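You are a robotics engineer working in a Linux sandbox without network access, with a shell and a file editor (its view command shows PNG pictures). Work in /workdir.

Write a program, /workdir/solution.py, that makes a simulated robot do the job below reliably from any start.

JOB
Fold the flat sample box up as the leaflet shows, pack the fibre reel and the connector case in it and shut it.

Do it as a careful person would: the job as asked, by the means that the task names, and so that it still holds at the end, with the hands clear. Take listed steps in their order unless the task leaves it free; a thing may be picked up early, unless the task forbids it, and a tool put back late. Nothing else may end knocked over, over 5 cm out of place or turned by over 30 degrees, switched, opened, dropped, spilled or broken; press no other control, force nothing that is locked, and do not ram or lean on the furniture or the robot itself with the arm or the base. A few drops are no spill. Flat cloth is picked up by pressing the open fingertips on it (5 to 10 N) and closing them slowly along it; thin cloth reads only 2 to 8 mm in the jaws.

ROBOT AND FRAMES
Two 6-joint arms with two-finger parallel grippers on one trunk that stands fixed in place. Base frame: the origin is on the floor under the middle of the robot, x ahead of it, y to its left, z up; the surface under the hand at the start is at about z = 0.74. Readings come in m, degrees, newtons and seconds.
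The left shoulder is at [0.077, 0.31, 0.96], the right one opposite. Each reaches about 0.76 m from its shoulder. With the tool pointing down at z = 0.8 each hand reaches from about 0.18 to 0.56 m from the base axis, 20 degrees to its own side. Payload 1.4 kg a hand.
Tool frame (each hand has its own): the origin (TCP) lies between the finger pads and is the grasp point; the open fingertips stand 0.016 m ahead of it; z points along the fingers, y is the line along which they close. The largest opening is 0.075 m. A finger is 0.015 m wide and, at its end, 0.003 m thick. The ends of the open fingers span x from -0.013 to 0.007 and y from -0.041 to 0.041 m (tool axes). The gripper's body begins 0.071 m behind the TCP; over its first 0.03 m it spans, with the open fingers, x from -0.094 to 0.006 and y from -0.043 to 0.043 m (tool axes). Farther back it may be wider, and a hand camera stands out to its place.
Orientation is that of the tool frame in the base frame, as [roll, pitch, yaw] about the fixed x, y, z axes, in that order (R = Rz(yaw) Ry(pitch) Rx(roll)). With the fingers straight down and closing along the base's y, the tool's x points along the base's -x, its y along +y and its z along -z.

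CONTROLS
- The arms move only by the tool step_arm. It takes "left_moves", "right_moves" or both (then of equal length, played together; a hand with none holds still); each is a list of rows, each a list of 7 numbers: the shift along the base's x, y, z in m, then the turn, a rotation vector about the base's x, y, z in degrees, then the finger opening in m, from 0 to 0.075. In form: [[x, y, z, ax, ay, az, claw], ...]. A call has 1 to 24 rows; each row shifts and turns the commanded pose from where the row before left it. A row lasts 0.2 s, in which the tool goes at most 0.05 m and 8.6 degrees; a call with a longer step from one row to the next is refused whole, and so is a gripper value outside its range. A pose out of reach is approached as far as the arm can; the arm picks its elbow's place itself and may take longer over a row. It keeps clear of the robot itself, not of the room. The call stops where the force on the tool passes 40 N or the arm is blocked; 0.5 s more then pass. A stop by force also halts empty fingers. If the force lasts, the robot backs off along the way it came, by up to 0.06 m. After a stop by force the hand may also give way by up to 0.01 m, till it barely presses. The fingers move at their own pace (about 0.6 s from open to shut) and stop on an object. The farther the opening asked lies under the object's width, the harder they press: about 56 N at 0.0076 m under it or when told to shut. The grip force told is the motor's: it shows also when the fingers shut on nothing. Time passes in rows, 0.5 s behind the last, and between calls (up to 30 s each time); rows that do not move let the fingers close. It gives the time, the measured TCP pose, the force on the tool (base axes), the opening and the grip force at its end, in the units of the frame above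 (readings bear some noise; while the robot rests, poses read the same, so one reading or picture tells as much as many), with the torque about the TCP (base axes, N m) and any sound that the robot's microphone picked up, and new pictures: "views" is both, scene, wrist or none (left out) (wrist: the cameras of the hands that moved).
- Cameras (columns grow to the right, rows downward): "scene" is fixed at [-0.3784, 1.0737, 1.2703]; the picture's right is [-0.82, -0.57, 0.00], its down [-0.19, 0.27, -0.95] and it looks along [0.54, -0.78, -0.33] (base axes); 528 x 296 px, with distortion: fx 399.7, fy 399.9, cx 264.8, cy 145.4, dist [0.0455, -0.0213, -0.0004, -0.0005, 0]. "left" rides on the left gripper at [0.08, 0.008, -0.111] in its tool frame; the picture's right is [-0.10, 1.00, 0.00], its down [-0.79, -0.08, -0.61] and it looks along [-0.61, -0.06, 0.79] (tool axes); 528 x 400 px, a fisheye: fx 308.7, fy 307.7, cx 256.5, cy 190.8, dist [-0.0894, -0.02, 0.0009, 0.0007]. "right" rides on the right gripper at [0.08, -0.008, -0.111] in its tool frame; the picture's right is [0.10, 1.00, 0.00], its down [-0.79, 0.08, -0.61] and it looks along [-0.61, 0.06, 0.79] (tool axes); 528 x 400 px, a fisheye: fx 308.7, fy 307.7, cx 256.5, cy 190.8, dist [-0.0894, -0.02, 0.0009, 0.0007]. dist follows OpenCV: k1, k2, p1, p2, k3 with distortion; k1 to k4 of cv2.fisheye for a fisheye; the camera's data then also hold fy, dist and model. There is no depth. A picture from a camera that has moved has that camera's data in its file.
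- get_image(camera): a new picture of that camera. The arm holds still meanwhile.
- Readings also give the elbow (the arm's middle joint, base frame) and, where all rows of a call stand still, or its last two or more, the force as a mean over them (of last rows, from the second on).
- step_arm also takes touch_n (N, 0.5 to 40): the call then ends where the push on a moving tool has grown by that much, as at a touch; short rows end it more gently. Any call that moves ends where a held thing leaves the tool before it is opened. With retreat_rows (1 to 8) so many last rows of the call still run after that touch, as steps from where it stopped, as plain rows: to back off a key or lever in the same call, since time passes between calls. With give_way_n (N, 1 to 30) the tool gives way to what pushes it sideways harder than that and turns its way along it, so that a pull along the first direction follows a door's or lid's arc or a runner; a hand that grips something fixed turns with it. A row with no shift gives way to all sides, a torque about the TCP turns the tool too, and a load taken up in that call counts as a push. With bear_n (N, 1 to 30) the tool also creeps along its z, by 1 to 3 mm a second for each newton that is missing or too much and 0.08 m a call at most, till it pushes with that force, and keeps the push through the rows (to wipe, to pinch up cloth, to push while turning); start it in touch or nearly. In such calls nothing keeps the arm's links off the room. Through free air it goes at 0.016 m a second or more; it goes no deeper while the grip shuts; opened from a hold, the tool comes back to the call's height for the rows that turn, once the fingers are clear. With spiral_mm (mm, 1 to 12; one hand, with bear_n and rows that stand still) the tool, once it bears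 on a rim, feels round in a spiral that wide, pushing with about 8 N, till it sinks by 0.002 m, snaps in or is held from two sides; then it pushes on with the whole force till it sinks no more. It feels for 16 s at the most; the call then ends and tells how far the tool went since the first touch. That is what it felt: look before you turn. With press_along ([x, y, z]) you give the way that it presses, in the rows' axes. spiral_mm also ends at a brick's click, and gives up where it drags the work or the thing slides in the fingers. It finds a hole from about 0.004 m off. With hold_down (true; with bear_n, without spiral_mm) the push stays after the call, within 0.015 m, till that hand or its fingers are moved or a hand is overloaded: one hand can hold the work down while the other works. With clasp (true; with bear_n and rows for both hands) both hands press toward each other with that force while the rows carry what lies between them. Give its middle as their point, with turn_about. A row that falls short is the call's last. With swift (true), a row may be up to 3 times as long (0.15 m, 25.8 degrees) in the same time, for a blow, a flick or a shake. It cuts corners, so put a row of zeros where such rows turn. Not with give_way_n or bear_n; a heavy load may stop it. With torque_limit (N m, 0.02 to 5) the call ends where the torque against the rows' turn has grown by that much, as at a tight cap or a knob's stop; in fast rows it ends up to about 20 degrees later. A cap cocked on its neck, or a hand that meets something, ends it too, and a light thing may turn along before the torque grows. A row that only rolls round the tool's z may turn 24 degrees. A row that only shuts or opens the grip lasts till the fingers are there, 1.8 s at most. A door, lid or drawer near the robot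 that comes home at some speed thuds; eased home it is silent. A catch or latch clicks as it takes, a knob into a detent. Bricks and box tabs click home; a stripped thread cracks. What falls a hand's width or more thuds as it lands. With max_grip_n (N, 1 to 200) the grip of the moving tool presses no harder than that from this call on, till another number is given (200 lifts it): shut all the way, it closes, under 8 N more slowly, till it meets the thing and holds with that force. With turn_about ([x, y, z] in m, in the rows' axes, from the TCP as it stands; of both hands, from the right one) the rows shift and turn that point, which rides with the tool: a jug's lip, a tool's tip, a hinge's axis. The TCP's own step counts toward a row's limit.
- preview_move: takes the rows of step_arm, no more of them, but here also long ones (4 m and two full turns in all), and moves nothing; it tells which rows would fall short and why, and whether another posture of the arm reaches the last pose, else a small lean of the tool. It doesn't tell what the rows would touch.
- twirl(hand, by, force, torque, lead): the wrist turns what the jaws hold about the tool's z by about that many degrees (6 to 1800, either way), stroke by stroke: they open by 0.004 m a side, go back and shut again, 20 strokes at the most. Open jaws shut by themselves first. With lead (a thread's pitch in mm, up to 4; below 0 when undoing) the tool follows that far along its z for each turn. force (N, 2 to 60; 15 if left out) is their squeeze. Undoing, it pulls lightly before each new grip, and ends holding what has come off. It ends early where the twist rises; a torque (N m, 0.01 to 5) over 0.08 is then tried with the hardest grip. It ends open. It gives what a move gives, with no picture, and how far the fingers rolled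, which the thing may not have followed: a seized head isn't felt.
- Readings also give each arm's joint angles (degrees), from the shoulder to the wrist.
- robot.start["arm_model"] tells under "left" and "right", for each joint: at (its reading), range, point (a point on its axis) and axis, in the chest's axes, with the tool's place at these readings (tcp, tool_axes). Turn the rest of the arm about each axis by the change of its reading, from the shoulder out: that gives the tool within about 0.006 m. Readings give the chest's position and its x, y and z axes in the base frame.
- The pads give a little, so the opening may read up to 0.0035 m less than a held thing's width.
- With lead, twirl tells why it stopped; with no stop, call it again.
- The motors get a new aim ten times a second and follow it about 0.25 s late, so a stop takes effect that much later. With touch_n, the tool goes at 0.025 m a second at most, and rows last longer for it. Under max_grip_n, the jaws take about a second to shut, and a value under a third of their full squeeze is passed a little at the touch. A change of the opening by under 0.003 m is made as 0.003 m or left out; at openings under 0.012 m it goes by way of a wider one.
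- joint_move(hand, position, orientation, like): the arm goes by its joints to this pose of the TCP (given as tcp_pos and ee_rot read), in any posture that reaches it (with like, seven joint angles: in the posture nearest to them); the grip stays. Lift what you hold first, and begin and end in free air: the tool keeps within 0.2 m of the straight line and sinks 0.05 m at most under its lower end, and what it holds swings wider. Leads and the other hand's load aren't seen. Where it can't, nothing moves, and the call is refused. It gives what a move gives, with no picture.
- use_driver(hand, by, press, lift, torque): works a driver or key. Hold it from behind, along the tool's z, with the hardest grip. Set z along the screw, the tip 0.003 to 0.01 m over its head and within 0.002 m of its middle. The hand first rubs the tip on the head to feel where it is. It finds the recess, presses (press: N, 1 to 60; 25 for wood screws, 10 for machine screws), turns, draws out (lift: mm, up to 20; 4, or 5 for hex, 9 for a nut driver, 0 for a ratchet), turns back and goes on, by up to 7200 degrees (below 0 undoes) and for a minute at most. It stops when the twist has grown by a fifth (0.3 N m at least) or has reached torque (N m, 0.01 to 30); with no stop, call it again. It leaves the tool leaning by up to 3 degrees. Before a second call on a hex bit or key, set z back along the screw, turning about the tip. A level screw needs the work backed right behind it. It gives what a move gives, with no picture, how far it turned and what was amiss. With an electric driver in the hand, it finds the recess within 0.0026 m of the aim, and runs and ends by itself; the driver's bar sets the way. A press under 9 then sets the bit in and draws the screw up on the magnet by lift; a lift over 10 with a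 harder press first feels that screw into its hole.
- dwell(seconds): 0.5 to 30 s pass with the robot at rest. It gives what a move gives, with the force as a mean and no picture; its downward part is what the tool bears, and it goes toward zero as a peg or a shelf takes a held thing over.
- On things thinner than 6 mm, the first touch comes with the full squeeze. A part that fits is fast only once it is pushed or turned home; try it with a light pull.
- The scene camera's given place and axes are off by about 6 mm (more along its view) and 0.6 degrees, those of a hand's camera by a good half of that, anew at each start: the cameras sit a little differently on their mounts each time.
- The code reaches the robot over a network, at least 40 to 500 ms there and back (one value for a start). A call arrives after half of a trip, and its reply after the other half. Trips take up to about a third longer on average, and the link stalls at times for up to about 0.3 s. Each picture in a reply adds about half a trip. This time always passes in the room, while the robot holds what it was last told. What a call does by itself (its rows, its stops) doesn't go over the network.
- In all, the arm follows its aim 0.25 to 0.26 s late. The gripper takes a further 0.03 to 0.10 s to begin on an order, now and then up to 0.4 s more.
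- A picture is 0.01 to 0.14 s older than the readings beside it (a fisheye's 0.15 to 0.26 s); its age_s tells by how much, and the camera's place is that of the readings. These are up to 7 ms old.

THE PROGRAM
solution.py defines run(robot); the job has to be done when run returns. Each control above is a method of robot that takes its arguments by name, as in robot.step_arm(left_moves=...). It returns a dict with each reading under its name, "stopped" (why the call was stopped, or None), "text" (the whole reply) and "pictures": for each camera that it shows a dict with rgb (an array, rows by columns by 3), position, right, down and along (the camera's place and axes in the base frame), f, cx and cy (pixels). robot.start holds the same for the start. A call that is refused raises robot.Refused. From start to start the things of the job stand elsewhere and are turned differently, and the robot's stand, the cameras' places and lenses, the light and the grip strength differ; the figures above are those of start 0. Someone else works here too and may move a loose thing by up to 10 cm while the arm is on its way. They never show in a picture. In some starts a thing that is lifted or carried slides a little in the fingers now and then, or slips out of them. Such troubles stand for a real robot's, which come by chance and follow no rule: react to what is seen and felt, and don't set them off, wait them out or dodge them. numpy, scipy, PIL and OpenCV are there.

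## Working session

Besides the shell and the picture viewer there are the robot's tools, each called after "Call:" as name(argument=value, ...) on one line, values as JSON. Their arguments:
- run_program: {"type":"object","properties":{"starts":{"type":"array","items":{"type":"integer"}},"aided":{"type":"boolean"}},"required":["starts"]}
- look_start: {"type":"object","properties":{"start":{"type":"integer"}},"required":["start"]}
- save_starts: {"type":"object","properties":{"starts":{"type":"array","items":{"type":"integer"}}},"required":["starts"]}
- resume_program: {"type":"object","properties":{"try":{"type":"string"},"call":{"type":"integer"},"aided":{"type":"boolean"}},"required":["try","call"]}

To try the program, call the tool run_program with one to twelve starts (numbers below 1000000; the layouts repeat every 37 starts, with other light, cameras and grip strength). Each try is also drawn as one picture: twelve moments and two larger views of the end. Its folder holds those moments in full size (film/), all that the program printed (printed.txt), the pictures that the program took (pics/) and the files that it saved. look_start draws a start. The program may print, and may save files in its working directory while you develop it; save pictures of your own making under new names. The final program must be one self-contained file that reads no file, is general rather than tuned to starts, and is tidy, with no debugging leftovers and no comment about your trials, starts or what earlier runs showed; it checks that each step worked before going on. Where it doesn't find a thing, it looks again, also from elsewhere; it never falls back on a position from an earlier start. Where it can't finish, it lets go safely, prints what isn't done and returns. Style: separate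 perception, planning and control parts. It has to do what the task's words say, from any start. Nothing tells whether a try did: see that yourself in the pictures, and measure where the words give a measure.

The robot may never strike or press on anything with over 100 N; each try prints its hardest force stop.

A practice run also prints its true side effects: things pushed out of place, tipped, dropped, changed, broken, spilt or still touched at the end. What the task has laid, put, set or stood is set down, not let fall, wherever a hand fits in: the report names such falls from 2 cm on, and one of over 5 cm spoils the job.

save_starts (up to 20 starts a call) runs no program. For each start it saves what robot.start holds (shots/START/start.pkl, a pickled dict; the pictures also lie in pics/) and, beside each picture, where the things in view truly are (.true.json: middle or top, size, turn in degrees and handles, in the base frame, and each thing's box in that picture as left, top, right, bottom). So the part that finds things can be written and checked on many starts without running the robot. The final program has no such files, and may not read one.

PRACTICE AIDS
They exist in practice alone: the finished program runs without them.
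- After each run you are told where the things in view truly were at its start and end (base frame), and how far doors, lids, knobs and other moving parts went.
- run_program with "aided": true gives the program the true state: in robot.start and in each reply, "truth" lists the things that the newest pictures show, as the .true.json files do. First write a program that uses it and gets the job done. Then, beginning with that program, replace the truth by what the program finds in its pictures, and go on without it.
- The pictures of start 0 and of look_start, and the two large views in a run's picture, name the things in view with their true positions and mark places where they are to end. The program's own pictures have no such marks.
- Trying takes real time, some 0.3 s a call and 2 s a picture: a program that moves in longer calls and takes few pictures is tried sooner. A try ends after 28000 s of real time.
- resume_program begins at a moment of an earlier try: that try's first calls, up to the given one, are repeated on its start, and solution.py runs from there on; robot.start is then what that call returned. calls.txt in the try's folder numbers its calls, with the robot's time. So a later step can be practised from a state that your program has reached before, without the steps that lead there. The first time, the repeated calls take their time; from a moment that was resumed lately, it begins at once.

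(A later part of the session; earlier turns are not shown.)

```bash
cd /workdir; ls; wc -l src/*.py dev/*.py
```

```text
build.py
dev
old
pics
runs
shots
solution.py
src
start0
summ.py
    98 src/00_head.py
   115 src/10_arm.py
    51 src/15_hull.py
   123 src/20_box.py
   236 src/30_see.py
    43 src/40_cal.py
   201 src/50_ctl.py
   197 src/60_plan.py
   340 src/62_ways.py
   179 src/64_steps.py
   257 src/70_act.py
   137 src/80_job.py
    24 dev/an1.py
    18 dev/an2.py
    55 dev/common.py
    30 dev/dims.py
    64 dev/dj.py
   125 dev/e2.py
     6 dev/ed.py
   126 dev/ex.py
    16 dev/exp_e2e.py
    42 dev/fing.py
    65 dev/fit0.py
    21 dev/fr.py
    74 dev/geo.py
    25 dev/guardfit.py
    52 dev/h.py
    16 dev/jl.py
    56 dev/kin.py
     4 dev/lg.py
    33 dev/lib0.py
    18 dev/offs.py
  1977 dev/sol.py
    25 dev/study.py
    23 dev/study2.py
     9 dev/t1.py
    15 dev/t2.py
    15 dev/tr.py
    18 dev/v.py
    27 dev/why.py
  4956 total
```

```bash
cd /workdir; cat src/70_act.py src/80_job.py
```

```text
# ---------------------------------------------------------------------------
# Control: the moves of the job
# ---------------------------------------------------------------------------

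class Worker:
    """Carries out what the planner has chosen."""

    def __init__(self, rig, planner):
        self.rig, self.planner = rig, planner
        self.hold = None

    def go(self, hand, goal):
        """Through free air to a goal; the other hand makes way if it has to."""
        rig = self.rig
        end = rig.joints(hand, goal.pose)
        width = rig.servos[hand].width if goal.width is None else goal.width
        for _ in range(3):
            way, lack = self.planner.route(hand, end, width)
            if lack > 0.006 and self.hold is None and not self.rests(other(hand)):
                self.retire(other(hand))
                way, lack = self.planner.route(hand, end, width)
            if lack > 0.025:
                break
            if rig.play({hand: rig.swing(hand, way, width)}):
                rig.servos[hand].learn()
                return
        raise Trouble(f"the {hand} hand has no free way")

    def rests(self, hand):
        return norm(self.rig.aim(hand)[:3, 3] - rest_pose(hand)[:3, 3]) < 0.02

    def retire(self, hand):
        if self.hold and self.hold.hand == hand:
            self.let_go()
        if not self.rests(hand):
            way, _ = self.planner.route(hand, self.rig.joints(hand, rest_pose(hand)), self.rig.servos[hand].width)
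            self.rig.play({hand: self.rig.swing(hand, way, self.rig.servos[hand].width)})

    def make_way(self, option):
        """Send the other hand off if it stands where an option is to be carried out."""
        reach = self.planner.reach(option.hand, option.keys())
        if reach.balls is not None and reach.leeway_to(self.planner.parked(other(option.hand))) < 0.012:
            self.retire(other(option.hand))

    def press(self, hold):
        if hold is self.hold:
            return
        self.let_go()
        self.make_way(hold)
        self.go(hold.hand, hold.goal(0.04 if hold.sprung.any() else 0.06, sprung=1))
        self.rig.move(hold.hand, hold.goal(0.008, sprung=1), hold.goal(sprung=1), hold.goal(), hold.pressing())
        self.hold = hold

    def let_go(self):
        if self.hold:
            hold, self.hold = self.hold, None
            hold.spot = np.r_[apply(self.rig.tool(hold.hand), hold.corner)[:2], hold.spot[2]]
            if hold.sprung.any():
                self.rig.move(hold.hand, hold.goal(), hold.goal(0.003, sprung=1), step=0.004)
                self.rig.move(hold.hand, hold.goal(0.04, sprung=1), step=0.012)
            else:
                self.rig.move(hold.hand, hold.goal(), hold.goal(0.065), step=0.012)

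    def follow(self, hand, goals, met=0.7, **options):
        """One goal a row, while the holding hand meets a share of the force."""
        tracks = {hand: goals}
        if self.hold:
            tracks[self.hold.hand] = [self.hold.pressing(met * goal.wrench[:3]) for goal in goals]
        return self.rig.play({name: [(self.rig.joints(name, goal.pose), goal.width, goal.wrench) for goal in track]
                              for name, track in tracks.items()}, **options)

    def drive(self, stroke, start, end, stride, share=1.0, tolerance=3.0):
        """Push a panel from one angle to another, a stride at a time; the push grows while the panel lags.
        Returns the angle reached and the share of the usual push that it took."""
        rig, hand, reached = self.rig, stroke.hand, start
        for _ in range(int((end - start) / stride) + 7):
            aim = min(reached + stride, end, max(end - 0.3 * stride, reached + 0.5 * stride))
            rows = int(np.radians(aim - reached) * stroke.length / 0.005) + 2
            self.follow(hand, [stroke.pushing(angle, share) for angle in np.linspace(reached, aim, rows + 1)[1:]])
            reached, miss = stroke.progress(rig.tool(hand), aim)
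            self.note("drive", aim, reached, 1000 * miss, 10 * share)
            if reached > end - tolerance or miss > 0.014:
                break
            lag = norm(stroke.pushing(aim).pose[:3, 3] - stroke.pushing(reached).pose[:3, 3]) * np.sign(aim - reached)
            onward = stroke.crease[:3, ::2] @ stroke.axes(reached)[1]
            missing = 0.7 * lag * stiffness(hand, rig.servos[hand].q, onward)
            share = np.clip(share + np.clip(missing / stroke.moment * stroke.length, -0.5, 0.6), 0.3, 3)
        return reached, share

    def ease(self, stroke, start, end, share):
        """Go back along a stroke, so that the panel springs back gently."""
        rows = int(np.radians(start - end) * stroke.length / 0.007) + 4
        self.follow(stroke.hand, [stroke.pushing(angle, share * max(0, left))
                                  for angle, left in np.linspace((start, 1), (end, -0.15), rows + 1)[1:]])

    def rise(self, hand, height=0.06):
        self.rig.move(hand, Goal(frame(height * UP) @ self.rig.aim(hand)), step=0.012)

    def above(self, goal, height):
        return Goal(frame(height * UP) @ goal.pose, goal.width)

    def drag(self, drag):
        self.press(drag)
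        self.hold = None
        rows = int(norm(drag.shift) / 0.006) + 2
        self.follow(drag.hand, [drag.sliding(share) for share in np.r_[np.linspace(0, 1, rows), 1, 1]])
        self.hold = drag
        self.let_go()

    def carry(self, carry):
        rig, hand, first, last = self.rig, carry.hand, carry.poses[0], carry.poses[-1]
        self.let_go()
        self.make_way(carry)
        if self.take_wall(hand, carry.goal(first, 0, 0.03)):
            rig.move(hand, *[carry.goal(pose, 0.003) for pose in carry.poses], carry.goal(last), degrees=2.5)
            rig.settle(hand, 0.002, 1)
        rig.grip(hand, 0.03)
        self.rise(hand, 0.055)

    def prise(self, stroke):
        """Lift a flat panel by its edge. Returns the angle that it reached.

        The tips land beside the edge and push toward it while they are slowly relieved. So only the
        wrist yields, and they are still on the table when they meet the edge."""
        rig, hand, grip = self.rig, stroke.hand, stroke.GRIP
        beside = stroke.tip(0) - (0.007, 0)
        self.go(hand, stroke.goal(beside + (-0.003, 0.05)))
        rig.move(hand, stroke.goal(beside + (-0.001, 0.011)))
        rig.settle(hand, 0.003)
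        rig.move(hand, stroke.goal(beside), stroke.goal(beside - (0, 0.001), (0, -4)), step=0.003)
        landed = stroke.tip_of(rig.tool(hand))
        self.follow(hand, [stroke.goal(beside - (0, 0.001), (share * grip, -4)) for share in (0.4, 0.7, 1)]
                    + [stroke.goal(beside + (0, 0.0006 * row - 0.001), (grip, 0.6 * row - 4)) for row in range(6)], 0.4)
        shift = np.array([stroke.tip_of(rig.tool(hand))[0], landed[1] + 0.001]) - stroke.tip(0)
        self.note("land", 1000 * (landed - stroke.tip(0)), 1000 * (stroke.tip_of(rig.tool(hand)) - stroke.tip(0)))
        best, level = 0, shift * (1, 0)
        for angles in np.array_split(np.r_[0.3, 0.8, 1.5, np.linspace(2.5, stroke.TOP, 17)], 3):
            self.follow(hand, [stroke.goal(level + stroke.tip(angle), stroke.force(angle, grip, 1.4 * min(1, angle / 13)))
                               for angle in angles], 0.4)
            x, z = stroke.tip_of(rig.tool(hand)) - shift - stroke.offset()
            self.note("prise", angles[-1], np.degrees(np.arctan2(z, -x)), 1000 * (np.hypot(x, z) - stroke.length))
            if abs(np.hypot(x, z) - stroke.length) > 0.015:
                break
            best = np.degrees(np.arctan2(z, -x))
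        rest = springs_back(best)
        self.follow(hand, [stroke.goal(level + stroke.tip(angle), stroke.force(angle, grip * share, share))
                           for angle, share in zip(np.linspace(angles[-1], rest, 11)[1:], np.linspace(0.9, 0.3, 10))], 0.4)
        rig.move(hand, stroke.goal(level + stroke.tip(rest) + (-0.006, 0.001)),
                 stroke.goal(level + stroke.tip(rest) + (-0.018, 0.025)))
        return best

    def take_wall(self, hand, goal):
        """Grip a standing wall; tells whether there is one between the fingers."""
        self.go(hand, self.above(goal, 0.05))
        self.rig.move(hand, goal)
        self.rig.settle(hand)
        return self.rig.grasp(hand, 20) > 0.001

    def lift(self, plan):
        """Get the fingers under a panel's edge and bend the panel so far that it stays well off the table.
        The hold comes after the fingers, since it brings the edge down."""
        rig, stroke, hand = self.rig, plan.stroke, plan.stroke.hand
        if plan.rock:
            self.press(plan.rock)
        elif plan.hold is not self.hold:
            self.let_go()
        self.make_way(stroke)
        self.go(hand, stroke.goal(stroke.low(-0.025) + (0, 0.05)))
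        rig.move(hand, stroke.goal(stroke.low(-0.016) + (0, 0.011)), stroke.goal(stroke.low(0.007) + (0, 0.009)))
        rig.settle(hand, 0.003)
        rig.move(hand, stroke.goal(stroke.low() + (0, 0.001)), stroke.anchored(), step=0.004)
        self.note("under", 1000 * (stroke.tip_of(rig.tool(hand)) - stroke.low()))
        hold = plan.hold
        if hold is not self.hold:
            self.let_go()
            self.note("propped")
            if hold.sprung.any():
                self.go(hold.hand, hold.goal(0.04, sprung=1))
            else:
                rig.move(hold.hand, hold.goal(0.06), step=0.012, degrees=5)
            toward = stroke.crease[:3, 0] * 1.5
            rig.move(hold.hand, hold.goal(0.025, sprung=0.6), hold.goal(0.01, -0.2 * toward, 0.1),
                     hold.goal(0, 3 * hold.rotation[:, 2] - toward), hold.pressing(toward), step=0.006)
            self.hold = hold
        self.note("lift", 1000 * (stroke.tip_of(rig.tool(hand)) - stroke.low()))
        reached, share = self.drive(stroke, stroke.start(), stroke.top(), 12 if stroke.length < 0.06 else 18, 1.2)
        self.ease(stroke, reached, springs_back(reached) - 2, share)
        clear = np.maximum(stroke.tip_of(rig.aim(hand)) - (0.022, 0), (-1, stroke.low()[1] + 0.008))
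        rig.move(hand, stroke.goal(clear), stroke.goal(clear + (-0.008, 0.035)))
        return reached

    def note(self, *what):
        pass

    def sweep(self, stroke, start, end):
        """Lay a panel that stands ajar over to the angle `end`, and let it spring back."""
        rig, hand = self.rig, stroke.hand
        low = -CARD / 2 + stroke.ahead((0, -1)) + 0.003
        under = np.maximum(stroke.tip(start - 3), (-1, low))
        self.go(hand, stroke.goal((under[0] - 0.016, stroke.length + 0.025)))
        rig.move(hand, stroke.goal(under - (0.013, 0)))
        rig.settle(hand)
        rig.move(hand, stroke.goal(under), stroke.pushing(start + 2, 0.4), step=0.004)
        reached, share = self.drive(stroke, start + 2, 70, 17, tolerance=8)
        reached, share = self.drive(stroke, reached, end, 32, share, 1.5)
        self.ease(stroke, reached, 70, share)
        self.rise(hand, 0.045)
        return reached

    def tuck(self, stroke, start, end):
        """Lead an ear from its angle round to the angle `end`, and let it spring back."""
        rig, hand = self.rig, stroke.hand
        ready = stroke.pushing(start - 16, 0)
        self.go(hand, self.above(ready, 0.055))
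        rig.move(hand, ready)
        rig.settle(hand)
        reached, share = self.drive(stroke, start - 16, end, 45, tolerance=2)
        self.ease(stroke, reached, 62, share)
        self.rise(hand, 0.055)
        return reached

    def roll(self, stroke, start):
        """Raise the front wall, roll the inner wall over the ears and squeeze it home."""
        rig, hand = self.rig, stroke.hand
        ready = stroke.pushing(start, 0)
        ready.pose = frame(-0.014 * stroke.crease[:3, 0]) @ ready.pose
        self.go(hand, self.above(ready, 0.05))
        rig.move(hand, ready)
        rig.settle(hand)
        rig.move(hand, stroke.pushing(start, 0), step=0.005)
        for angles in (np.arange(start, 90, 3.5), np.arange(90, 180, 6), np.arange(180, 271, 5)):
            self.follow(hand, [stroke.pushing(angle, min(1, (angle - start + 2) / 10)) for angle in angles],
                        max_grip_n=20)
            self.note("roll", angles[-1], 1000 * rig.width(hand))
        thickness = rig.grasp(hand, 25)
        self.note("roll", 1000 * thickness)
        rig.grip(hand, 0.022)
        self.rise(hand, 0.055)

    def close(self, stroke, wall):
        """Push the lid, which leans back on the back wall, through the stroke's span of angles."""
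        rig, hand = self.rig, stroke.hand
        start, end = stroke.span
        ready = stroke.pushing(start, 0, wall)
        ready.pose = frame(-0.016 * stroke.crease[:3, 0]) @ ready.pose
        self.go(hand, self.above(ready, 0.045))
        rig.move(hand, ready)
        rig.settle(hand)
        rig.move(hand, stroke.pushing(start, 0, wall), step=0.005)
        angles = np.r_[np.arange(start, end, 2.5), end]
        for first in range(0, len(angles), 12):
            self.follow(hand, [stroke.pushing(angle, min(1, (angle - start + 2) / 12),
                                              min(wall + 0.85 * (angle - start), 90))
                               for angle in angles[first:first + 12]])
            self.note("close", angles[first:first + 12][-1])


# ---------------------------------------------------------------------------
# The job
# ---------------------------------------------------------------------------

class Job:
    def __init__(self, rig, room, box):
        self.rig = rig
        self.planner = Planner(rig, room, box)
        self.tactics = Tactics(self.planner)
        self.worker = Worker(rig, self.planner)

    @property
    def box(self):
        return self.planner.box

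    def expect(self, folds):
        self.planner.box = self.box.folded(folds)

    def position(self, steps, focus):
        """Move the box until it lies well for some steps."""
        for _ in range(3):
            worth, move = self.tactics.place_for(self.box, steps, focus)
            self.worker.note("position", 1000 * worth, move)
            if move is None:
                return
            if isinstance(move, Carry):
                self.worker.carry(move)
                self.planner.box = self.box.at(move.poses[-1])
            else:
                self.worker.drag(move)
                self.planner.box = self.box.at(frame(move.shift) @ self.box.pose)
            self.observe()
            if self.tactics.worth(self.box, steps, worth - 0.004) > worth - 0.004:
                return

    def planned(self, method, name):
        plan = method(self.box, name, self.worker.hold)
        self.worker.note("plan", name, 1000 * plan.worth, plan.stroke, plan.hold, plan.rock)
        if plan.worth < -0.03:
            raise Trouble(f"the hands cannot get at the {kind(name)}")
        return plan

    def ready(self, method, name):
        """Plan a stroke and put the holding hand in place."""
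        plan = self.planned(method, name)
        self.worker.press(plan.hold)
        return plan.stroke

    def lid_ajar(self, least):
        """Bend the lid's crease a little, so that the blank rocks and its edges can be got under."""
        for _ in range(5):
            if self.box.angle("lid") >= least:
                return
            if self.box.angle("lid") < 3.5:
                self.position([(self.tactics.prise, "lid"), (self.tactics.lift, "lid")], (0, 0.2))
                self.expect({"lid": springs_back(self.worker.prise(self.ready(self.tactics.prise, "lid")))})
            else:
                self.position([(self.tactics.lift, "lid")], (0, 0.2))
                plan = self.planned(self.tactics.lift, "lid")
                self.worker.press(plan.hold)
                self.worker.lift(plan)
                self.expect({"lid": 28})
            self.observe("lid")
        raise Trouble("the lid cannot be lifted")

    def ajar(self, name, least, focus):
        """Bend a flat panel so far that it stays off the table."""
        for _ in range(4):
            if self.box.angle(name) >= least:
                return
            self.lid_ajar(15)
            self.position([(self.tactics.lift, name)], focus)
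            self.worker.lift(self.planned(self.tactics.lift, name))
            self.expect({name: 22})
            self.observe(name)
        if self.box.angle(name) < least:
            raise Trouble(f"the {kind(name)} cannot be lifted")

    def fold_over(self, name, focus, low, high, end):
        """Crease a panel until it comes to rest between two angles."""
        self.position([(self.tactics.sweep, name)], focus)
        for _ in range(3):
            self.worker.sweep(self.ready(self.tactics.sweep, name), self.box.angle(name), end)
            self.expect({name: (low + high) / 2})
            self.observe(name)
            if self.box.angle(name) >= low:
                break
            end = min(174, end + ((low + high) / 2 - self.box.angle(name)) / 0.85)

    def tuck_ear(self, name, low, high, end):
        self.position([(self.tactics.tuck, name)], (name[1] * 0.06, -0.07 if name[0] == "front ear" else 0.07))
        for _ in range(3):
            self.worker.tuck(self.ready(self.tactics.tuck, name), self.box.angle(name), end)
            self.expect({name: (low + high) / 2})
            self.observe(name)
            if self.box.angle(name) >= low:
                break
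            end = min(174, end + ((low + high) / 2 - self.box.angle(name)) / 0.85)

    def roll_front(self):
        self.position([(self.tactics.roll, "front")], (0, -0.06))
        self.worker.roll(self.ready(self.tactics.roll, "front"), self.box.angle("front") + 0.5 * self.box.angle("rim"))
        self.expect({"front": 90, "rim": 90, "inner": 90})
        self.observe("front")

    def raise_back(self):
        self.position([(self.tactics.raise_lid, "back")], (0, 0.12))
        stroke = self.ready(self.tactics.raise_lid, "back")
        stroke.span = (self.box.angle("back") + self.box.angle("lid"), stroke.span[1])
        self.worker.close(stroke, self.box.angle("back"))

    def transfer(self, name, targets):
        item = self.planner.items[name]
        ranking = []
        for hand in HANDS:
            grasps = [Transfer(hand, item, grasp, item.pose, cost) for grasp, cost in Transfer.grasps(item)]
            grasps = [entry[1] for entry in self.planner.ranked(hand, grasps, None, [name])[:8] if entry[0] > -0.02]
            options = [Transfer(hand, item, each.grasp, target, each.cost + cost)
                       for each in grasps for target, cost in targets]
            ranking += self.planner.ranked(hand, options, None, [name])[:1]
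        worth, move, _ = max(ranking, key=lambda entry: entry[0])
        self.worker.note("transfer", name, 1000 * worth, move.hand, move.target[:3, 3])
        rig, hand = self.rig, move.hand
        self.worker.let_go()
        self.worker.make_way(move)
        self.worker.go(hand, move.goal(item.pose, OPEN, 0.05))
        rig.move(hand, move.goal(item.pose, OPEN))
        rig.settle(hand)
        rig.grasp(hand, 15)
        height = 0.012 if move.target[2, 3] < TABLE_Z + 0.001 else 0.062
        rig.move(hand, move.goal(item.pose, 0, height), move.goal(move.target, 0, height),
                 move.goal(move.target, 0, 0.006), step=0.012, degrees=4)
        rig.settle(hand)
        rig.move(hand, move.goal(move.target, 0, -0.001), step=0.003)
        rig.grip(hand, move.loose)
        self.worker.rise(hand, 0.06)
        item.pose = move.target
```

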